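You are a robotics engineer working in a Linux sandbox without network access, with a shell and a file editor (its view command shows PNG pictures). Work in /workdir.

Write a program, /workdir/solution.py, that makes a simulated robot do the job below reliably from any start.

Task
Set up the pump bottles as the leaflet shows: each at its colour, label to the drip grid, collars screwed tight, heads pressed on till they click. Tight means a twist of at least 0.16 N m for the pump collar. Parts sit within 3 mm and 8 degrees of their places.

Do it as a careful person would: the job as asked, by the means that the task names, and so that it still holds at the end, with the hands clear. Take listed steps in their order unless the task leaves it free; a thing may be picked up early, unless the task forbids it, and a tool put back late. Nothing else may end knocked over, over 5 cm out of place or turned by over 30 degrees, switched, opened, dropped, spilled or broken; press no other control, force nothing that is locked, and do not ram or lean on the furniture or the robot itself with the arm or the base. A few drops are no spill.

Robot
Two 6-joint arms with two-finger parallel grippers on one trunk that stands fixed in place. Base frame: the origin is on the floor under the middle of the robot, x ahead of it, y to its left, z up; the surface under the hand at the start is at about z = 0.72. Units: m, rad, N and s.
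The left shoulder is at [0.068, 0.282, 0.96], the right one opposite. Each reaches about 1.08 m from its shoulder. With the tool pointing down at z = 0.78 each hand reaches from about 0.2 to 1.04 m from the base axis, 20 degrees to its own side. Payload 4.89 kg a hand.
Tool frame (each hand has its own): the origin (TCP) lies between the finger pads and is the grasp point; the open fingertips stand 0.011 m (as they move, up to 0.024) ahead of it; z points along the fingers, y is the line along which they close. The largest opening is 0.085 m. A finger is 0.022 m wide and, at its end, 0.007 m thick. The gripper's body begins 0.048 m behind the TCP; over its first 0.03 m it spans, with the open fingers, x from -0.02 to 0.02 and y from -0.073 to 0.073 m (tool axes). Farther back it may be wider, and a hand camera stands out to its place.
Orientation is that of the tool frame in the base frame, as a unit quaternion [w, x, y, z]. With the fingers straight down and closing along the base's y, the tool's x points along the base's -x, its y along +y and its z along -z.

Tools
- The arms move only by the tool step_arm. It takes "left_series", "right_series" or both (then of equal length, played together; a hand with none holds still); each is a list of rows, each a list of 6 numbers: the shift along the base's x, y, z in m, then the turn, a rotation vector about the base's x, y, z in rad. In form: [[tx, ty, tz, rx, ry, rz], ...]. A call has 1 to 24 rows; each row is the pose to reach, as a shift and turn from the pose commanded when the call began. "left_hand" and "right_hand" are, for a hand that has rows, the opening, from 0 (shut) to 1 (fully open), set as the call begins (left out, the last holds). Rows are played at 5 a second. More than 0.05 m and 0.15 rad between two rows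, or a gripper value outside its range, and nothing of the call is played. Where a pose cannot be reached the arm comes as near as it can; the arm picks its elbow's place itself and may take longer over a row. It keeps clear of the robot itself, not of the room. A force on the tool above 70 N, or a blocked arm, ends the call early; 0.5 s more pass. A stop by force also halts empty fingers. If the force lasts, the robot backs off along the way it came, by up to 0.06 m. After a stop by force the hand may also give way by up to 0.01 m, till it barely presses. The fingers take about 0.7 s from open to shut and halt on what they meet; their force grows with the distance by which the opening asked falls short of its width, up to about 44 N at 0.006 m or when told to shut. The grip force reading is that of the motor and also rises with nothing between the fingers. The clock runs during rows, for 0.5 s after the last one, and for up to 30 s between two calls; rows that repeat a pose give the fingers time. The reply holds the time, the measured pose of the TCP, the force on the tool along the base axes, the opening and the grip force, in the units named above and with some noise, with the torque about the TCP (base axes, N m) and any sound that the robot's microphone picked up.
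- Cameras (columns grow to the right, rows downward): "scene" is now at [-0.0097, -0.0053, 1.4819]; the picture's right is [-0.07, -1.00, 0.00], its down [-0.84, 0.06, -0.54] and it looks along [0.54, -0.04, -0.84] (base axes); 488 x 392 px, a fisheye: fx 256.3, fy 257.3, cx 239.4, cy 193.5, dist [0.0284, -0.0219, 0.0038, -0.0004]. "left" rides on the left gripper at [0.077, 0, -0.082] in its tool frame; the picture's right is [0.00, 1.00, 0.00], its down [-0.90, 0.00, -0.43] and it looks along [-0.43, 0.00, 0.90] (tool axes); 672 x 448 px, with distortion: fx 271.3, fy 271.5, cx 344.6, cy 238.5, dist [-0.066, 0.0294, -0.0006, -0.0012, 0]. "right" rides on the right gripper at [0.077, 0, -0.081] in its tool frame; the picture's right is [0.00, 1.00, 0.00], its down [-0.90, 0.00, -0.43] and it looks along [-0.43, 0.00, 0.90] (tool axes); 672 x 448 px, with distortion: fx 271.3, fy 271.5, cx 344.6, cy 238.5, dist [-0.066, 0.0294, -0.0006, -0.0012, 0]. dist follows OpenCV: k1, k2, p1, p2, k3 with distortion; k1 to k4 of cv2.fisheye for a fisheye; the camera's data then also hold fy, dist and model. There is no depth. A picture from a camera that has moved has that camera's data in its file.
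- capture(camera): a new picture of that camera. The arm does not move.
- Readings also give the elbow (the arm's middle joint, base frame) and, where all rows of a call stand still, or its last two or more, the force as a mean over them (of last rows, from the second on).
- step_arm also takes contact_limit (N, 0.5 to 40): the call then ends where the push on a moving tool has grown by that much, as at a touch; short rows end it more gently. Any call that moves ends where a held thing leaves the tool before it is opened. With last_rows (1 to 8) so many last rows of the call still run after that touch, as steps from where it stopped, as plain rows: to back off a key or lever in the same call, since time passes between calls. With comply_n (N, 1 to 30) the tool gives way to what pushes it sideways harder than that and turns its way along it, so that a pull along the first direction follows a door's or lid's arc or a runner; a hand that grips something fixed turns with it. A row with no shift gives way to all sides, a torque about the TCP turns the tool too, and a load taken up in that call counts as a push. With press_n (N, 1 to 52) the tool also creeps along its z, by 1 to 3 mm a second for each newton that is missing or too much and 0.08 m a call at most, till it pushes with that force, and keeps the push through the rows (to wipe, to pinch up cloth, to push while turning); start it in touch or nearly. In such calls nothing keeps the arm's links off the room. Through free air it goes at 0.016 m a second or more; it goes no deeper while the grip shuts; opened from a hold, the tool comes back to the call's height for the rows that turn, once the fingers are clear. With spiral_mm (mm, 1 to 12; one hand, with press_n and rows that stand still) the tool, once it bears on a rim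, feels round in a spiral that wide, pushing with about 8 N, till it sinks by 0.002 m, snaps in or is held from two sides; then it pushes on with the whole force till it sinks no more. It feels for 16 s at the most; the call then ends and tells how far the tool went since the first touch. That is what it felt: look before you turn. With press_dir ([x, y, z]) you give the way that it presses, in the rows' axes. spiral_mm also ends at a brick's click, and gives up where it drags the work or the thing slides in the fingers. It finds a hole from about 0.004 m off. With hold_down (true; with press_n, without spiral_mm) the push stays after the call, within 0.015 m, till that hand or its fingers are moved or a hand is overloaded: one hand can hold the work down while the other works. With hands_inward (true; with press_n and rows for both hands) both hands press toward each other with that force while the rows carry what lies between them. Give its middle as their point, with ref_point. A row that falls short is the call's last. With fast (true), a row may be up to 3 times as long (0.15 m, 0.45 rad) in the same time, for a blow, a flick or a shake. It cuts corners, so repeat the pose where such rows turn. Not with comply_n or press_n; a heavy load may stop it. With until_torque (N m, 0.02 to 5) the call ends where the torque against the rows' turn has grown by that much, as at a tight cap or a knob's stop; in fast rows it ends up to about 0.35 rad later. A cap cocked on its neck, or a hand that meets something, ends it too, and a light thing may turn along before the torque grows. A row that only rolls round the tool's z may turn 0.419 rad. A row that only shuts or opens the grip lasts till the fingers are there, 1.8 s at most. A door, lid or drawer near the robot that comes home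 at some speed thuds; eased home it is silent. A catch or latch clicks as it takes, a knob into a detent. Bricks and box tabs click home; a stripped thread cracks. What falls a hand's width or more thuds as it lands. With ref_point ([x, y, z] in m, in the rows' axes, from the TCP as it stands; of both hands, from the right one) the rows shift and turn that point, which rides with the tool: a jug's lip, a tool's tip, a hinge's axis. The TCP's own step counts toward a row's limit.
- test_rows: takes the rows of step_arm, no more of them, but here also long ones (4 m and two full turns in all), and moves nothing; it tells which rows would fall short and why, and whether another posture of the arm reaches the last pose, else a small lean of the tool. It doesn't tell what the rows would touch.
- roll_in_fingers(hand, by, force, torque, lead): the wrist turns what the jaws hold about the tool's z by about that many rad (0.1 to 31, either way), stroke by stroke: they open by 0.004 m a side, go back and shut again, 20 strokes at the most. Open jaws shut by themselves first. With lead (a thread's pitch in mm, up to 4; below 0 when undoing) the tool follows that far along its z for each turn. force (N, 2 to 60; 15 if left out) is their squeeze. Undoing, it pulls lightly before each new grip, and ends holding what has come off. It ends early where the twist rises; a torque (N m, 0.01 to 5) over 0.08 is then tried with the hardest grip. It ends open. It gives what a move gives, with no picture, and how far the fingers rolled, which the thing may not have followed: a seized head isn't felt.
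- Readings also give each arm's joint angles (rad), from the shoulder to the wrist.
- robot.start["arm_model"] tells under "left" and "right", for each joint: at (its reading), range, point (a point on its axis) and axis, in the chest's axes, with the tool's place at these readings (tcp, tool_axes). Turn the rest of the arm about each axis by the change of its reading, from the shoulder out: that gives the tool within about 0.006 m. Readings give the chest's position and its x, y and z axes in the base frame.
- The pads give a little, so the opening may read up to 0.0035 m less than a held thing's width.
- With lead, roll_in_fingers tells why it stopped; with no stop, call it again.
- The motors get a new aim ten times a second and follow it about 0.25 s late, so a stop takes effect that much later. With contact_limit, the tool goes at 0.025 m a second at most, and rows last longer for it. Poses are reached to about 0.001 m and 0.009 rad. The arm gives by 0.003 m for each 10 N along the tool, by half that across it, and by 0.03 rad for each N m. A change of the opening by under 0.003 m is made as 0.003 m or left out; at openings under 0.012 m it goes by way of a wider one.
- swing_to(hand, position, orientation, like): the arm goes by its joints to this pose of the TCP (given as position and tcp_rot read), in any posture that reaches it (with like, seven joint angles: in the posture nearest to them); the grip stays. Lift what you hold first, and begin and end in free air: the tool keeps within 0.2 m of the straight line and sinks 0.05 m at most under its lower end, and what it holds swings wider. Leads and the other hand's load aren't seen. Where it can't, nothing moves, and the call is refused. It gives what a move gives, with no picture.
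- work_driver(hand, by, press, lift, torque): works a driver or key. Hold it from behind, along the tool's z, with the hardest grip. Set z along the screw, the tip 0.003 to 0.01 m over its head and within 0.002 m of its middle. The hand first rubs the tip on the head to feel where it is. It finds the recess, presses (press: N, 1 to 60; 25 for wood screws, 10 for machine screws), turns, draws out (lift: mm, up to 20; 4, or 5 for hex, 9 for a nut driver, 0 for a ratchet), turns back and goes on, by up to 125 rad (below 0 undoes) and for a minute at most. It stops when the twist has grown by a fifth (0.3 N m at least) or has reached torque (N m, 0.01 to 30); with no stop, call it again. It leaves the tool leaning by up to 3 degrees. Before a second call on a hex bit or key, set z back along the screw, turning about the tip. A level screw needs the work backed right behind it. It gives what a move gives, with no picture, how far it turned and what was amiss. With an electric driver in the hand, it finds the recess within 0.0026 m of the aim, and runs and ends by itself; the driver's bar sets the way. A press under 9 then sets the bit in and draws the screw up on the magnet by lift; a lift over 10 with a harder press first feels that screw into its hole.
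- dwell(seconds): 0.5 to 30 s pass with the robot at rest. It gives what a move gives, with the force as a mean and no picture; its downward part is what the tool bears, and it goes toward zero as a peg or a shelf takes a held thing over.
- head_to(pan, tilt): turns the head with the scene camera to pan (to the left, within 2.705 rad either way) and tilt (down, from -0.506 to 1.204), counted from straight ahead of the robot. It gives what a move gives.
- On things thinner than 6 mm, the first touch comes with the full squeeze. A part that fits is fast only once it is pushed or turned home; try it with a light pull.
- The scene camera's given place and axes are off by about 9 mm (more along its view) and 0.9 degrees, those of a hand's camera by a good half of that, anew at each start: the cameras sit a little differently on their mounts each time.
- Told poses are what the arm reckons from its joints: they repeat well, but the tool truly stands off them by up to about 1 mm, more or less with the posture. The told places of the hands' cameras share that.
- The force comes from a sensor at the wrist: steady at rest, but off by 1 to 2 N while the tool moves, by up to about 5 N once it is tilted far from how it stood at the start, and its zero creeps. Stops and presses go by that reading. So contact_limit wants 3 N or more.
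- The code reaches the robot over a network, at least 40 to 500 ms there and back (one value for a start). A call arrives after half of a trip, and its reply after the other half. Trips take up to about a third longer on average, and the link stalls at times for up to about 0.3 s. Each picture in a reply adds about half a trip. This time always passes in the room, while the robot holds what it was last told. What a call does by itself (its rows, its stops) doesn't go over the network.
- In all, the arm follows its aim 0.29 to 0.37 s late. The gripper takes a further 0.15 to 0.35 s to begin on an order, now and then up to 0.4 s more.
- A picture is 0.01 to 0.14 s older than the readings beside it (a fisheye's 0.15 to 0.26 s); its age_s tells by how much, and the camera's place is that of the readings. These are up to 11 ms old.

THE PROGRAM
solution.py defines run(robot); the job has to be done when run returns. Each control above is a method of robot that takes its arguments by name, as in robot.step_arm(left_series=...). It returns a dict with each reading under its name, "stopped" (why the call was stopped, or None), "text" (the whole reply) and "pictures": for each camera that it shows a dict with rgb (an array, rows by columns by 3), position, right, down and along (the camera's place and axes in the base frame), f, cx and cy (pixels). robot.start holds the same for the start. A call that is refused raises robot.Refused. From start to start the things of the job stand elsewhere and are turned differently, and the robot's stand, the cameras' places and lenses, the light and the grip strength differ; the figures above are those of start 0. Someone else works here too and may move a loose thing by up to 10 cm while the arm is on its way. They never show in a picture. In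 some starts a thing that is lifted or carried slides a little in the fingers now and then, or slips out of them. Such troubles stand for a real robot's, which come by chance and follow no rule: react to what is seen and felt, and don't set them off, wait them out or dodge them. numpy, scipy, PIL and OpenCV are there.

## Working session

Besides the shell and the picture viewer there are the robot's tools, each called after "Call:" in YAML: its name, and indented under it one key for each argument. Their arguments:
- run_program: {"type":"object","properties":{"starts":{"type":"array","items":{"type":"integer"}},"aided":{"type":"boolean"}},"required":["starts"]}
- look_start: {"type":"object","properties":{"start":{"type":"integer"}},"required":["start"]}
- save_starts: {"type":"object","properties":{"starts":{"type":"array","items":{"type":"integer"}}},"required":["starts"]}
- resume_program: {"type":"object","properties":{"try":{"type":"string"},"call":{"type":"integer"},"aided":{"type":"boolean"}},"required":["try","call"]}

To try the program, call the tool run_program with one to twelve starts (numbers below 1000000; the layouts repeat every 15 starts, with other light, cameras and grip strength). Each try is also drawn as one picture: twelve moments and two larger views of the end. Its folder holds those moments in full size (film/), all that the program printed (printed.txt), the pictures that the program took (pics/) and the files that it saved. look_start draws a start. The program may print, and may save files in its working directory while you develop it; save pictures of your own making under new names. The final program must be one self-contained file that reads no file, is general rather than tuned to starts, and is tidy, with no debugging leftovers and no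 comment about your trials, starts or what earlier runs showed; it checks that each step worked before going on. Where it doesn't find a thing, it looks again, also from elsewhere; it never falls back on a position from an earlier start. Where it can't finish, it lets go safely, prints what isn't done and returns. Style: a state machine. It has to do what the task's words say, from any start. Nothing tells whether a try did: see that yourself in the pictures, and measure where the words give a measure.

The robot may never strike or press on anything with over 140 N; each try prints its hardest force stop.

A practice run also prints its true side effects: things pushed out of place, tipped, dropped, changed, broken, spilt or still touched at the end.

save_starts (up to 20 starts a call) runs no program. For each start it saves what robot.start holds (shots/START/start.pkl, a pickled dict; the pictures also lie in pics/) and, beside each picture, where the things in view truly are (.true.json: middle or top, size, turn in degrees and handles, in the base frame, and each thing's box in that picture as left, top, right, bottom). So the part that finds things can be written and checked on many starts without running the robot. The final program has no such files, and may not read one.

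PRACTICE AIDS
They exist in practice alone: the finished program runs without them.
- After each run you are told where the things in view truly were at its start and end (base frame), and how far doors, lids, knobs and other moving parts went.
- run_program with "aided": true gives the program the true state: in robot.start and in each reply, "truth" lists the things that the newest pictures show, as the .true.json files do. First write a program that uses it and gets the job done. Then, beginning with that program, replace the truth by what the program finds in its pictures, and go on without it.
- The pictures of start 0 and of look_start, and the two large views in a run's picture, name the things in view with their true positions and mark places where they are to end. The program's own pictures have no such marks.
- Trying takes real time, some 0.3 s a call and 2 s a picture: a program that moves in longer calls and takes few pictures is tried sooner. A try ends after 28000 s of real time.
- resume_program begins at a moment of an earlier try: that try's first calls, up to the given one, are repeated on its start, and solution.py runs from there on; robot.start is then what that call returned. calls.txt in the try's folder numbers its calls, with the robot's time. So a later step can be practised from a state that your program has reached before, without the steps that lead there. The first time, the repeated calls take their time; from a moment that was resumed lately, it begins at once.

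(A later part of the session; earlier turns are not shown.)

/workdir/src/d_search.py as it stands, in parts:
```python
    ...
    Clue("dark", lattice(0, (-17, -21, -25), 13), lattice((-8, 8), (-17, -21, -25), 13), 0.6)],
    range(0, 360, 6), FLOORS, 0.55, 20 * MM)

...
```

```bash
cd /workdir && cat src/a_geom.py src/b_shapes.py
```

```text
"""Sets up the pump bottles in their stand: drip grid, bottles, inserts, collars and heads.

The left arm does the work and finds everything with its own camera. Things are spotted by their
colours and placed by fitting their known shapes to the edges in the pictures.
"""

import enum
import itertools
from collections import Counter
from dataclasses import dataclass, replace
from functools import cached_property, lru_cache

import cv2
import numpy as np
from scipy.optimize import least_squares
from scipy.spatial.transform import Rotation

MM = 0.001
DEG = np.pi / 180
EX, EY, EZ = np.eye(3)


# ----------------------------------------------------------------------------------------------
# Geometry
# ----------------------------------------------------------------------------------------------

def unit(v):
    return v / np.maximum(np.linalg.norm(v, axis=-1, keepdims=True), 1e-12)


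def turn(vector):
    return cv2.Rodrigues(np.asarray(vector, float))[0]


def turn_of(matrix):
    return Rotation.from_matrix(matrix).as_rotvec()


def ramp(value, low, high):
    return np.clip((value - low) / (high - low), 0, 1)


def wrap(angle, period=2 * np.pi):
    return (angle + period / 2) % period - period / 2


class Pose:
    """A rigid frame: origin p and axes R (columns)."""

    def __init__(self, p=(0, 0, 0), R=np.eye(3)):
        self.p, self.R = np.array(p, float), np.array(R, float)

    @staticmethod
    def upright(x, y, z, yaw=0.0):
        return Pose((x, y, z), turn(EZ * yaw))

    def __matmul__(self, other):
        return Pose(self.at(other.p), self.R @ other.R)

    def inverse(self):
        return Pose(-self.p @ self.R, self.R.T)

    def at(self, local):
        return np.asarray(local, float) @ self.R.T + self.p

    def local(self, points):
        return (np.asarray(points, float) - self.p) @ self.R

    def shifted(self, shift):
        return Pose(self.p + shift, self.R)

    def raised(self, height):
        return self.shifted(EZ * height)

    def spun(self, angle):
        """Turned about the vertical through its own origin."""
        return Pose(self.p, turn(EZ * angle) @ self.R)

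    def twisted(self, twist):
        """Moved by a twist: the shift of the base's origin, then a rotation vector."""
        spin, at = twist[3:], self.p
        return Pose(at + twist[:3] + np.cross(spin, at), turn(spin) @ self.R)

    @property
    def yaw(self):
        return np.arctan2(self.R[1, 0] - self.R[0, 1], self.R[0, 0] + self.R[1, 1])

    @property
    def lean(self):
        return np.arccos(np.clip(self.R[2, 2], -1, 1))

    def distance(self, other):
        return np.linalg.norm(self.p - other.p)

    def level_distance(self, other):
        return np.linalg.norm(self.p[:2] - other.p[:2])

    def angle(self, other):
        return np.linalg.norm(turn_of(self.R @ other.R.T))


def slide(direction, spread):
    """A freedom of a fit: a shift along a direction, with its expected spread."""
    return np.r_[direction, 0, 0, 0] * spread


def swing(axis, pivot, spread):
    """A freedom of a fit: a turn about an axis through a pivot, with its expected spread."""
    return np.r_[np.cross(pivot, axis), axis] * spread


# ----------------------------------------------------------------------------------------------
# Shapes: edges to look for, and solids that hide them (given in mm)
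# ----------------------------------------------------------------------------------------------

class Shape:
    def __init__(self, spacing=2.0):
        self.spacing = spacing * MM
        self.points, self.tangents, self.facings = np.zeros((3, 0, 3))
        self.radii = np.zeros(0)
        self.solids, self.hollows = [], []
        self.low, self.high = np.full(3, np.inf), np.full(3, -np.inf)

    def _add(self, points, tangents, radius=0.0, facing=(0, 0, 0)):
        self.points = np.vstack([self.points, points])
        self.tangents = np.vstack([self.tangents, np.broadcast_to(tangents, points.shape)])
        self.facings = np.vstack([self.facings, np.broadcast_to(facing, points.shape)])
        self.radii = np.r_[self.radii, np.full(len(points), radius)]

    def line(self, a, b, radius=0.0, facing=(0, 0, 0)):
        """A sharp edge or, with a radius, the outlines of a rod (of its quarter that faces one way)."""
        a, b = np.array(a) * MM, np.array(b) * MM
        n = max(1, int(np.linalg.norm(b - a) / self.spacing + 0.37))
        points = a + np.outer((np.arange(n) + 1) / (n + 1), b - a)
        for side in ((1, -1) if radius else (0,)):
            self._add(points, unit(b - a), side * radius * MM, facing)

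    def rectangle(self, middle, a, b, trim=1.0):
        middle, a, b = (np.array(v, float) for v in (middle, a, b))
        for along, across in ((a, b), (b, a)):
            along = along - unit(along) * trim
            for side in (-1, 1):
                self.line(middle + side * across - along, middle + side * across + along)

    def circle(self, z, radius, rounding=0.0, upward=1):
        """A sharp circular edge or, with a rounding, the outlines of the rounded upper or lower edge of a drum."""
        n = max(16, 4 * int(1.57 * radius * MM / self.spacing + 0.63))
        angle = (np.arange(n) + 0.5) * 2 * np.pi / n
        outward = np.c_[np.cos(angle), np.sin(angle), np.zeros(n)]
        points = (outward * (radius - rounding) + EZ * (z - upward * rounding)) * MM
        for side in ((1, -1) if rounding else (0,)):
            self._add(points, np.cross(EZ, outward), side * rounding * MM, abs(side) * unit(outward + EZ * upward))

    def _solid(self, depth, low, high, hollow):
        (self.hollows if hollow else self.solids).append(depth)
        self.low, self.high = np.minimum(self.low, low), np.maximum(self.high, high)

    def block(self, low, high, rounding=0.0, hollow=False):
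        low, high, r = np.array(low) * MM, np.array(high) * MM, rounding * MM

        def depth(p):
            q = np.abs(p - (low + high) / 2) - (high - low) / 2 + r
            return r - np.linalg.norm(np.maximum(q, 0), axis=-1) - np.minimum(q.max(-1), 0)
        self._solid(depth, low, high, hollow)

    def rounded_block(self, low, high, rounding):
        """A solid block with its outline."""
        self.block(low, high, rounding)
        middle, half = np.add(low, high) / 2, np.subtract(high, low) / 2 - rounding
        for axis, first, second in itertools.product(range(3), (-1, 1), (-1, 1)):
            facing, along = np.roll([0, first, second], axis), np.eye(3)[axis]
            self.line(middle + (facing - along) * half, middle + (facing + along) * half, rounding, unit(facing))

    def drum(self, z0, z1, radius, rounding=0.0, hollow=False):
        z0, z1, radius, r = z0 * MM, z1 * MM, radius * MM, rounding * MM

        def depth(p):
            a = np.hypot(p[..., 0], p[..., 1]) - radius + r
            b = np.abs(p[..., 2] - (z0 + z1) / 2) - (z1 - z0) / 2 + r
            return r - np.hypot(np.maximum(a, 0), np.maximum(b, 0)) - np.minimum(np.maximum(a, b), 0)
        self._solid(depth, (-radius, -radius, z0), (radius, radius, z1), hollow)

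    def rounded_drum(self, z0, z1, radius, rounding):
        """A solid drum with its outline."""
        self.drum(z0, z1, radius, rounding)
        self.circle(z0, radius, rounding, -1)
        self.circle(z1, radius, rounding, 1)
        self.line((0, 0, z0 + rounding), (0, 0, z1 - rounding), radius)

    def depth(self, points):
        """How deep points lie inside the shape; below zero, how far outside."""
        depth = np.max([solid(points) for solid in self.solids], axis=0)
        for hollow in self.hollows:
            depth = np.minimum(depth, -hollow(points))
        return depth

    @cached_property
    def skin(self):
        """Points spread over the shape's surface."""
        axes = [np.linspace(a, b, int((b - a) / (4 * MM)) + 2) for a, b in zip(self.low, self.high)]
        points = np.stack(np.meshgrid(*axes), -1).reshape(-1, 3)
        return points[np.abs(self.depth(points) - 1 * MM) < 2 * MM]

    def edges(self, eye):
        """The edge points that show from a point of the shape's own frame, and their directions."""
        sight = eye - self.points
        sight = sight - self.tangents * np.sum(sight * self.tangents, 1, keepdims=True)
        sine = np.clip(np.abs(self.radii) / np.linalg.norm(sight, axis=1), 0, 1)[:, None]
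        aside = np.cross(self.tangents, unit(sight)) * np.sign(self.radii)[:, None]
        outward = aside * np.sqrt(1 - sine ** 2) + unit(sight) * sine
        points = self.points + np.abs(self.radii)[:, None] * outward
        shown = np.sum((outward - 0.7 * self.facings) * self.facings, 1) >= 0
        shown &= ~self.hides(points, eye, -0.15 * MM)
        return points[shown], self.tangents[shown]

    def hides(self, points, eye, margin):
        """Which points have this shape, grown by a margin, between them and the eye."""
        ray = eye - points
        ray = np.where(np.abs(ray) < 1e-9, 1e-9, ray)
        pad = max(margin, 0)
        a, b = (self.low - pad - points) / ray, (self.high + pad - points) / ray
        near, far = np.maximum(np.minimum(a, b).max(1), 0), np.minimum(np.maximum(a, b).min(1), 1)
        crossing = np.flatnonzero(near < far)
        steps = near[crossing, None] + (far - near)[crossing, None] * np.linspace(0, 1, 28) ** 1.6
        depth = self.depth(points[crossing, None] + steps[..., None] * ray[crossing, None])
        hidden = np.zeros(len(points), bool)
        hidden[crossing] = depth.max(1) > -margin
        return hidden


class Assembly:
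    """Shapes that move as one, each with its pose in their common frame."""

    def __init__(self, parts):
        self.parts = parts

    def edges(self, eye):
        edges = [shape.edges(place.local(eye)) for shape, place in self.parts]
        points = np.vstack([place.at(points) for (_, place), (points, _) in zip(self.parts, edges)])
        tangents = np.vstack([tangents @ place.R.T for (_, place), (_, tangents) in zip(self.parts, edges)])
        owners = np.repeat(np.arange(len(edges)), [len(points) for points, _ in edges])
        shown = np.ones(len(points), bool)
        for number, (shape, place) in enumerate(self.parts):
            others = shown & (owners != number)
            shown[others] = ~shape.hides(place.local(points[others]), place.local(eye), 0.6 * MM)
        return points[shown], tangents[shown]


# ----------------------------------------------------------------------------------------------
# The things of the job. Each stands on its frame's origin; label, spout and grid face its -y.
# ----------------------------------------------------------------------------------------------

TABLE_Z = 0.720
TRAY_Z = TABLE_Z + 4 * MM
RACK_Z = TABLE_Z + 93 * MM
POCKET_X = (-75.0, 0.0, 75.0)
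POCKET_Y = 32.15
GRID_Y = -43.0
STAND_FLOOR = 12.0
STAND_TOP = 40.0
BAR_PITCH = 9.32
BOTTLE_HEIGHT = 114.0
COLLAR_SEAT, THREAD_START = 102.0, 110.8
HEAD_SEAT, STEM_TOP = 136.0, 145.0
THREAD_LEAD = 3 * MM / (2 * np.pi)
RACK_SPAN = 130.0
COLOURS = ("teal", "orange", "purple")


def stand_shape():
    s = Shape(4)
    s.block((-117, -2, 0), (117, 69, STAND_TOP))
    s.block((-117, -68.7, 0), (117, 69, STAND_FLOOR))
    s.block((-100.5, GRID_Y - 23.5, 0), (100.5, GRID_Y + 23.5, 16.6))
    s.block((-95.8, GRID_Y - 18.8, STAND_FLOOR), (95.8, GRID_Y + 18.8, 30), hollow=True)
    for x in POCKET_X:
        s.block((x - 23.2, POCKET_Y - 23.2, STAND_FLOOR), (x + 23.2, POCKET_Y + 23.2, 60), hollow=True)
        s.rectangle((x, POCKET_Y, STAND_TOP), (23.2, 0, 0), (0, 23.2, 0))
        s.rectangle((x, 1.87, STAND_TOP + 0.2), (20, 0, 0), (0, 4.27, 0))
        s.line((x - 19, -2.4, 24.4), (x + 19, -2.4, 24.4))
        for side in (-20, 20):
            s.line((x + side, -2.4, 24.4), (x + side, -2.4, STAND_TOP))
    s.line((-117, 69, STAND_TOP), (117, 69, STAND_TOP))
    for side in (-117, 117):
        s.line((side, -2, STAND_TOP), (side, 69, STAND_TOP))
        s.line((side, -68.7, STAND_FLOOR), (side, -2, STAND_FLOOR))
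    s.rectangle((0, GRID_Y, 16.6), (95.8, 0, 0), (0, 18.8, 0))
    s.rectangle((0, GRID_Y, 16.6), (100.5, 0, 0), (0, 23.5, 0))
    return s


def grid_shape():
    s = Shape(6)
    s.rounded_block((-95, -18, 0), (95, 18, 14), 1.0)
    for x in np.arange(-9, 10) * BAR_PITCH:
        s.rectangle((x, 0, 14), (2.25, 0, 0), (0, 16, 0))
    return s


def bottle_shape():
    s = Shape(3)
    s.rounded_block((-22.55, -22.55, 0), (22.55, 22.55, 98.2), 5.4)
    s.rectangle((0, -22.7, 64), (16.6, 0, 0), (0, 0, 21.15))
    s.spacing = 1.5 * MM
    s.drum(97, BOTTLE_HEIGHT, 12)
    s.drum(98, 120, 8, hollow=True)
    s.circle(BOTTLE_HEIGHT, 8)
    s.circle(BOTTLE_HEIGHT - 0.3, 12)
    s.line((0, 0, 100), (0, 0, 113), 12)
    return s


def insert_shape(whole=True):
    """Its origin is under the flange, where it hangs in the rack or in a bottle."""
    s = Shape(1.5)
    for bottom, top, radius in ((0, 3, 12), (0, 17, 7), (14, 31, 3.5), (-29, 2, 7.25), (-84, -26, 2.3)):
        if whole or bottom >= 0:
            s.rounded_drum(bottom, top, radius, 1)
    return s


def collar_shape():
    s = Shape(1.5)
    s.drum(0, 17, 15.15)
    s.drum(-1, 30, 7.3, hollow=True)
    s.circle(17, 15.15)
    s.circle(17, 7.3)
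    return s


def head_shape():
    s = Shape(1.5)
    s.drum(0, 17, 10.35, 1.25)
    s.circle(17, 10.35, 1.25, 1)
    s.circle(0, 10.35, 0.5, -1)
    s.line((0, 0, 0), (0, 0, 15.75), 10.35)
    s.block((-2.8, -27, 10.4), (2.8, 0, 16), 2.8)
    s.line((0, -11, 13.2), (0, -23.5, 13.2), 2.8)
    s.line((0, -24, 12.9), (0, -27.5, 10.25), 2.8)
    s.line((-2.5, -28.4, 10.25), (2.5, -28.4, 10.25))
    return s


def rack_shape():
    """The bridge in which the inserts hang; its origin is on its top."""
    s = Shape()
    s.block((-95, -18, -12), (95, 18, -1.5))
    for side in (-91, 91):
        s.block((side - 4, -18, -89), (side + 4, 18, -1.5))
    return s


def fingertip(opening):
    """How far the fingertips stand ahead of the TCP at this opening."""
    link = 57.15 * MM
    return 24.3 * MM - link + np.sqrt(link ** 2 - (opening / 2 - 5.2 * MM) ** 2)


@lru_cache
def gripper_shape(opening, with_camera=False):
    """In the tool's frame."""
    s = Shape()
    if with_camera:
        s.block((30, -25, -115), (100, 25, -65))
    half, tip = opening / 2 / MM, fingertip(opening) / MM
    for side in (-1, 1):
        for width, inner, outer, back, front in ((11, half, half + 7.5, tip - 38, tip),
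                                                 (8, half + 1, half + 13.5, tip - 50, tip - 7),
                                                 (19, half + 2, half + 17, tip - 60, tip - 42),
                                                 (19, min(half + 2, half / 2 + 9), 70, tip - 100, tip - 54)):
            s.block((-width, min(side * inner, side * outer), back), (width, max(side * inner, side * outer), front))
    s.block((-30, -40, -130), (30, 40, -68))
    return s


STAND, RACK, GRID, BOTTLE = stand_shape(), rack_shape(), grid_shape(), bottle_shape()
INSERT, INSERT_TOP, COLLAR, HEAD = insert_shape(), insert_shape(whole=False), collar_shape(), head_shape()
```

```bash
cd /workdir && cat src/c_view.py src/e_arm.py; cat dev/trace.py build.sh
```

```text
# ----------------------------------------------------------------------------------------------
# Pictures, and fitting shapes to their edges
# ----------------------------------------------------------------------------------------------

def told_pose(picture):
    axes = np.column_stack([picture["right"], picture["down"], picture["along"]])
    return Pose(picture["position"], Rotation.from_matrix(axes).as_matrix())


class View:
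    """A picture of a hand camera. The mount is the camera's true pose in its told pose."""

    def __init__(self, picture, mount, screens=()):
        self.rgb = np.asarray(picture["rgb"], np.float32)
        gain = np.clip(195 / max(np.percentile(self.rgb.mean(-1), 90), 1), 1, 3)
        self.smooth = cv2.GaussianBlur(self.rgb * np.float32(gain), (0, 0), 0.6)
        self.told = told_pose(picture)
        self.camera = self.told @ mount
        self.focal = np.array([picture["f"], picture["fy"]])
        self.centre = np.array([picture["cx"], picture["cy"]])
        self.dist = np.array(picture["dist"], float)
        self.size = np.array(self.rgb.shape[1::-1])
        self.screens = list(screens)

    @property
    def mount(self):
        return self.told.inverse() @ self.camera

    @cached_property
    def features(self):
        """Maps of how teal, purple, orange, colourless and dark the picture is."""
        level = np.log(self.smooth + 8)
        red, blue = level[..., 0] - level[..., 1], level[..., 2] - level[..., 1]
        maps = {"teal": ramp(-red - np.maximum(blue, 0), 0.18, 0.5),
                "purple": ramp(np.minimum(2 * red, blue), 0.12, 0.32),
                "orange": ramp(np.minimum(1.5 * red, -blue), 0.42, 0.58),
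                "grey": 1 - ramp(np.hypot(red, blue), 0.1, 0.25),
                "dark": -level.mean(-1)}
        maps["vivid"] = np.max([maps[colour] for colour in COLOURS], axis=0)
        return maps

    def feature(self, name, points):
        return self.sample(self.project(points), self.features[name])

    def project(self, points, camera=None):
        local = (camera or self.camera).local(points)
        xy = np.clip(local[..., :2] / np.maximum(local[..., 2:], 1e-4), -3, 3)
        x, y = xy[..., 0], xy[..., 1]
        k1, k2, p1, p2, k3 = self.dist
        r2 = x * x + y * y
        gain = 1 + r2 * (k1 + r2 * (k2 + r2 * k3))
        bent = np.stack([x * gain + 2 * p1 * x * y + p2 * (r2 + 2 * x * x),
                         y * gain + 2 * p2 * x * y + p1 * (r2 + 2 * y * y)], -1)
        return bent * self.focal + self.centre

    def inside(self, pixels, border=3):
        return np.all((pixels >= border) & (pixels <= self.size - 1 - border), axis=-1)

    def sample(self, pixels, image=None):
        image = self.smooth if image is None else image
        flat = np.asarray(pixels, np.float32).reshape(-1, 2)
        padded = np.resize(flat, (len(flat) // 1024 + 1, 1024, 2))
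        values = cv2.remap(image, padded, None, cv2.INTER_LINEAR, borderMode=cv2.BORDER_REPLICATE)
        return values.reshape(-1, *image.shape[2:])[:len(flat)].reshape(*pixels.shape[:-1], *image.shape[2:])

    def sees(self, points, screens=()):
        """Which points lie in the picture with none of the known things before them."""
        seen = self.inside(self.project(points))
        for shape, pose in (*self.screens, *screens):
            seen &= ~shape.hides(pose.local(points), pose.local(self.camera.p), 1.2 * MM)
        return seen

    def outline(self, shape, pose, screens=()):
        """The shape's visible edge points (own frame), their pixels and the edges' normals there."""
        points, tangents = shape.edges(pose.local(self.camera.p))
        keep = self.sees(pose.at(points), screens)
        points, tangents = points[keep], tangents[keep]
        pixels = self.project(pose.at(points))
        along = unit(self.project(pose.at(points + tangents * 1e-4)) - pixels)
        return points, pixels, along[:, ::-1] * (1, -1)

    def find_edges(self, pixels, normals, reach):
        """Offset of the best edge within reach of each pixel along its normal, and its strength."""
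        offsets = np.arange(-reach - 1.5, reach + 1.6, 0.5)
        along = normals[:, ::-1] * (1, -1)
        line = pixels[:, None] + offsets[:, None] * normals[:, None]
        profile = sum(self.sample(line + side * along[:, None]) for side in (-1.2, 0, 1.2)) / 3
        slope = np.linalg.norm(profile[:, 2:] - profile[:, :-2], axis=-1)
        before, here, after = slope[:, :-2], slope[:, 1:-1], slope[:, 2:]
        offsets = offsets[2:-2]
        worth = np.where((here >= before) & (here > after), np.sqrt(here), 0) * np.exp(-0.7 * (offsets / reach) ** 2)
        best = np.arange(len(pixels)), worth.argmax(1)
        curve = np.minimum(before[best] - 2 * here[best] + after[best], -1e-6)
        found = offsets[best[1]] + 0.25 * (before[best] - after[best]) / curve
        strength = np.where(worth[best] > 0, here[best], 0)
        return np.where(strength > 0, found, 0), strength


@dataclass
class Fit:
    """Outcome of a fit: the pose, how many edge points were expected and the share that was found."""
    pose: Pose
    count: int
    support: float

    @property
    def evidence(self):
        return self.count * (self.support - 0.35)


def fit_shape(shape, pose, views, freedoms, reaches=(5, 3, 2, 1.5), screens=(), mount_spread=None):
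    """Move a shape within its freedoms until its edges lie on those of the pictures.

    With mount_spread the camera's mount is fitted along with it and the views are updated.
    """
    freedoms = np.array(freedoms)
    n = len(freedoms)
    amounts = np.zeros(n + (0 if mount_spread is None else 6))
    first_mount = views[0].mount

    def poses(x):
        if mount_spread is None:
            return pose.twisted(x[:n] @ freedoms), first_mount
        change = x[n:] * mount_spread
        return pose.twisted(x[:n] @ freedoms), first_mount @ Pose(change[:3], turn(change[3:]))

    def misses(x, matches):
        placed, mount = poses(x)
        return np.concatenate([np.sum((view.project(placed.at(points), view.told @ mount) - found) * normals, 1)
                               for view, points, normals, found in matches])

    for reach in reaches:
        matches, strengths = [], []
        for view in views:
            points, pixels, normals = view.outline(shape, poses(amounts)[0], screens)
            if len(points):
                offsets, strength = view.find_edges(pixels, normals, reach)
                matches.append((view, points, normals, pixels + offsets[:, None] * normals))
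                strengths.append(strength)
        if not matches:
            return Fit(pose, 0, 0.0)
        strength = np.concatenate(strengths)
        trust = np.clip((strength - 3) / 20, 0, 1)
        miss = misses(amounts, matches)
        slopes = np.column_stack([(misses(amounts + 1e-3 * e, matches) - miss) / 1e-3 for e in np.eye(len(amounts))])
        step = np.zeros(len(amounts))
        for scale in reach * np.array([0.8, 0.6, 0.4, 0.3, 0.25, 0.25]):
            weights = trust / (1 + ((miss + slopes @ step) / scale) ** 2) ** 2
            step = -np.linalg.solve(slopes.T * weights @ slopes + np.eye(len(step)), slopes.T * weights @ miss + amounts)
        amounts = amounts + step
        if mount_spread is not None:
            for view in views:
                view.camera = view.told @ poses(amounts)[1]
    found = (np.abs(misses(amounts, matches)) < 0.8) & (strength > 7)
    return Fit(poses(amounts)[0], len(found), found.mean())


# ----------------------------------------------------------------------------------------------
# The arms
# ----------------------------------------------------------------------------------------------

FULL_OPENING = 0.085
SHOULDER = np.array([0.06, 0.42, 0.96])     # where the first two axes of the left arm meet
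LONGEST_STRETCH = 0.803
GIVE = 0.5 * MM                             # how far the arm yields to a newton along the tool


def tool_axes(heading, tilt=0.0):
    """The tool pointing down, then leant by tilt toward a heading; its camera trails behind."""
    return turn(EZ * heading) @ turn(-EY * tilt) @ np.diag([-1.0, 1.0, -1.0])


def heading_of(tool):
    return np.arctan2(-tool.R[0, 1], tool.R[1, 1])


def posture(tool):
    """For a pose of the left tool: the way that the arm points, and what upper arm and forearm must span."""
    along = tool.R[:, 2]
    wrist = tool.p - along * 0.242 - SHOULDER
    bearing = np.arctan2(wrist[1], wrist[0]) + np.arcsin(min(0.134 / np.hypot(wrist[0], wrist[1]), 1))
    across = turn(EZ * bearing) @ EY
    span = wrist - 0.1 * unit(np.cross(along, across))
    return bearing, np.linalg.norm(span - across * (span @ across))


def roll_of(tool):
    """About the angle of the wrist's last joint."""
    return wrap(heading_of(tool) - posture(tool)[0])


def reachable(tool):
    return posture(tool)[1] < LONGEST_STRETCH and abs(roll_of(tool)) < 2.8


def within_reach(tool):
    """The pose, drawn toward the shoulder as far as the arm's length demands."""
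    for _ in range(100):
        if posture(tool)[1] < LONGEST_STRETCH:
            break
        tool = tool.shifted(unit((SHOULDER - tool.p) * (1, 1, 0)) * 4 * MM)
    return tool


def backed(tool, height):
    """The pose that much higher on the line along which the open fingers come and go."""
    way = EZ - tool.R[:, 2]
    return tool.shifted(way * height / way[2])


class Stopped(Exception):
    """A move ended early that was not meant to."""


class Arm:
    def __init__(self, robot, side):
        self.robot, self.side = robot, side
        self.reply = robot.start
        self.pose = self.measured()
        self.mount = Pose()
        self.told_mounts = []
        self._note_camera(robot.start["pictures"][side])

    def reading(self, name):
        return np.array(self.reply[f"{self.side}_{name}"])

    def measured(self):
        w, x, y, z = self.reading("tcp_rot")
        return Pose(self.reading("position"), Rotation.from_quat([x, y, z, w]).as_matrix())

    @property
    def opening(self):
        return float(self.reading("opening"))

    @property
    def wrist(self):
        return self.reading("joint angles")[-1]

    @property
    def push(self):
        return self.reading("ft_force")[2]

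    @property
    def twist(self):
        return self.reading("ft_torque")[2]

    @property
    def heard_click(self):
        sounds = [line for line in self.reply["text"].splitlines() if "heard" in line]
        return any("snap" in line or "click" in line for line in sounds)

    def _note_camera(self, picture):
        """Average the camera's told place on the tool; it then gives the tool's pose with less noise."""
        told = told_pose(picture)
        self.told_mounts.append(self.measured().inverse() @ told)
        turns = Rotation.from_matrix([m.R for m in self.told_mounts])
        self.told_mount = Pose(np.median([m.p for m in self.told_mounts], 0), turns.mean().as_matrix())
        self.pose = told @ self.told_mount.inverse()

    def look(self):
        picture = self.robot.capture(camera=self.side)["pictures"][self.side]
        self._note_camera(picture)
        return View(picture, self.mount, [(gripper_shape(round(self.opening, 4)), self.pose)])

    def vantage(self, point, heading, tilt, distance):
        """The tool's pose from which the camera sees a point from this far, clear of the fingers."""
        axes = tool_axes(heading, tilt)
        camera = Pose(R=axes) @ self.told_mount
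        return within_reach(Pose(point - camera.at(unit(np.array([0, -0.14, 1])) * distance), axes))

    def step(self, rows, opening=None, **options):
        """One call with rows that count from the pose commanded last; tells whether they ran to their end."""
        options[f"{self.side}_series"] = np.asarray(rows, float).tolist()
        if opening is not None:
            options[f"{self.side}_hand"] = float(np.clip(opening / FULL_OPENING, 0, 1))
        self.reply = self.robot.step_arm(**options)
        self.pose = self.measured()
        if self.reply["stopped"] and not options.keys() & {"contact_limit", "until_torque", "press_n"}:
            raise Stopped(self.reply["stopped"])
        return not self.reply["stopped"]

    def rest(self, rows=3, **options):
        return self.step(np.zeros((rows, 6)), **options)

    def set_fingers(self, opening):
        self.rest(1, opening=opening)

    def move(self, *goals, stride=0.04, rest=2, **options):
        """Go through the goals in straight lines, a stride for each row, and rest at the last."""
        poses, start = [], self.pose
        for goal in goals:
            spin = turn_of(goal.R @ start.R.T)
            n = int(max(start.distance(goal) / stride, np.linalg.norm(spin) / 0.125)) + 1
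            poses += [Pose(start.p + (goal.p - start.p) * k / n, turn(spin * k / n) @ start.R) for k in range(1, n + 1)]
            start = goal
        poses += [start] * rest
        for first in range(0, len(poses), 24):
            batch = poses[first:first + 24]
            if not self.step([np.r_[p.p - self.pose.p, turn_of(p.R @ self.pose.R.T)] for p in batch], **options):
                return False
            if self.pose.distance(batch[-1]) < 1.5 * MM:
                self.pose = batch[-1]
        return True

    def travel(self, goal, height, **options):
        """Go to a pose by way of a height, turning the way that the wrist's range allows."""
        start, end = (within_reach(p.raised(max(height - p.p[2], 0))) for p in (self.pose, goal))
        spin = roll_of(end) - roll_of(start) + wrap(posture(end)[0] - posture(start)[0])
        lean = turn_of(end.spun(-spin).R @ start.R.T)
        shares = np.linspace(0, 1, int(abs(spin) / 1.2) + 2)
        way = [Pose(start.p + (end.p - start.p) * k, turn(lean * k) @ start.R).spun(spin * k) for k in shares]
        self.move(*map(within_reach, way), goal, **options)
        if self.pose.distance(goal) > 10 * MM:
            raise Stopped("the arm fell short")

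    def roll(self, angle, rise=0.0, pace=0.4, **options):
        """Turn the upright tool about its axis in one call, rising evenly."""
        n = int(np.ceil(abs(angle) / pace - 1e-6)) or 1
        shares = np.minimum(np.arange(1, min(n + 2, 24) + 1) / n, 1)
        return self.step(np.outer(shares, (0, 0, rise, 0, 0, angle)), **options)

    def ease(self, free_push):
        """Back off until the tool no longer bears on what is under it."""
        for _ in range(3):
            if self.push - free_push > 2:
                self.move(self.pose.raised(0.9 * GIVE * (self.push - free_push)))


# ---- development trace (not part of the final program)
import time as _time
_log=open('trace.txt','w')
def _say(*a): print(*a,file=_log,flush=True)
def _f(p): return '%s y%.1f l%.1f'%((p.p*1e3).round(1),p.yaw/DEG,p.lean/DEG)
_names={id(v):k for k,v in list(globals().items()) if isinstance(v,Shape)}
def _nm(s): return _names.get(id(s)) or _names[id(s.parts[0][0])]+'+%d'%(len(s.parts)-1)
_quiet=[0]; _fits=[]; _depth=[0]; _n=[0]; _job=[None]
_fit_shape,_find=fit_shape,find
def fit_shape(shape,pose,*a,**k):
    f=_fit_shape(shape,pose,*a,**k)
    if not _depth[0] and not (_quiet[0] and not isinstance(shape,Assembly)): _say('    fit',_nm(shape),'d',((f.pose.p-pose.p)*1e3).round(1),(turn_of(f.pose.R@pose.R.T)/DEG).round(1),'n',f.count,'s %.2f'%f.support)
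    _fits.append(f)
    return f
def find(look,views,*a,**k):
    _depth[0]+=1; t=_time.process_time(); r=_find(look,views,*a,**k); _depth[0]-=1
    _say('    find',_nm(look.shape),'%.1fs'%(_time.process_time()-t),' | '.join('%s n%d s%.2f'%(_f(f.pose),f.count,f.support) for f in r)); return r
_step,_look=Arm.step,Arm.look
def _step2(s,rows,opening=None,**o):
    try: return _step(s,rows,opening,**dict(o))
    finally:
        _n[0]+=1; r=s.reply; extra=[l for l in r['text'].split('\n') if not l.startswith(('left_','right_','chest','head pan','clock','left joints','right joints'))]
        _say('  #%d t%.0f'%(_n[0],r['clock']),'r%d'%len(rows),'' if opening is None else 'o=%.0f'%(opening*1e3),' '.join('%s=%s'%(k[:5],v) for k,v in o.items() if k!='press_dir'),(s.pose.p*1e3).round(1),'j%.2f'%s.wrist,'F',r[s.side+'_ft_force'],'Tz %.2f'%s.twist,'o%.1f'%(s.opening*1e3),' '.join(extra).replace('(left hand)','').replace('the force on the tool changed by as much as was asked','touch')[:150])
def _look2(s):
    _n[0]+=1; _say('  #%d look'%_n[0]); return _look(s)
Arm.step,Arm.look=_step2,_look2
_plan=plan_grip
def plan_grip(thing,seat,*a):
    t=_time.process_time(); p,g=_plan(thing,seat,*a)
    if p is not None: T=p@g; _say('    plan %.1fs'%(_time.process_time()-t),_f(p),'heading %.0f tilt %.0f stretch %.3f'%(heading_of(T)/DEG,(np.pi-T.lean)/DEG,posture(T)[1]))
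    return p,g
def _wrap(name):
    m=getattr(Job,name)
    def w(s):
        _job[0]=s; _say(name.upper(),s.visits[State[name.upper()]],s.step.name if s.step else ''); return m(s)
    setattr(Job,name,w)
for _s in State:
    if _s is not State.DONE: _wrap(_s.name.lower())
_fl,_ex=Job.follow_load,Job.examine
def _fl2(s,view):
    _quiet[0]=1; _fits.clear(); a=s.load()[0][1]; _fl(s,view); b=s.load()[0][1]; _quiet[0]=0; T=s.arm.pose.R
    _say('    load',_nm(s.thing.kind.shape),'d',((b.p-a.p)@T*1e3).round(1),(turn_of(b.R@a.R.T)@T/DEG).round(1),'n',_fits[0].count,'firm %.2f best %.2f'%(_fits[0].support,max(f.support for f in _fits)))
def _ex2(s,step):
    _quiet[0]=1; seat,f=_ex(s,step); _quiet[0]=0; p=step.kind.turned_like(f.pose,seat)
    _say('    exam',_nm(step.kind.shape),'d',((p.p-seat.p)*1e3).round(1),(turn_of(p.R@seat.R.T)/DEG).round(1),'n',f.count,'s %.2f'%f.support); return seat,f
Job.follow_load,Job.examine=_fl2,_ex2
#!/bin/sh
cd /workdir; cat src/a_geom.py src/b_shapes.py src/c_view.py src/d_search.py src/e_arm.py src/f_job.py > solution.py
[ "$1" = final ] || cat dev/trace.py >> solution.py
python3 -m py_compile solution.py && wc -l solution.py
```

```bash
cd /workdir && sed -i 's/range(0, 360, 6), FLOORS, 0.55, 20 \* MM)/range(0, 360, 6), FLOORS, 0.68, 20 * MM)/' src/d_search.py && ./build.sh && time python3 dev/t12.py 0 2 5 11 head 2>&1 | tail -30
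```

```text
1512 solution.py
0 4s head 0.93,0.93,0.89
2 4s head 0.93,0.93,0.88
5 4s head 0.98,0.92,0.91
11 4s head 0.87,0.88,0.78
real	0m18.133s
user	0m22.485s
sys	0m3.301s
```

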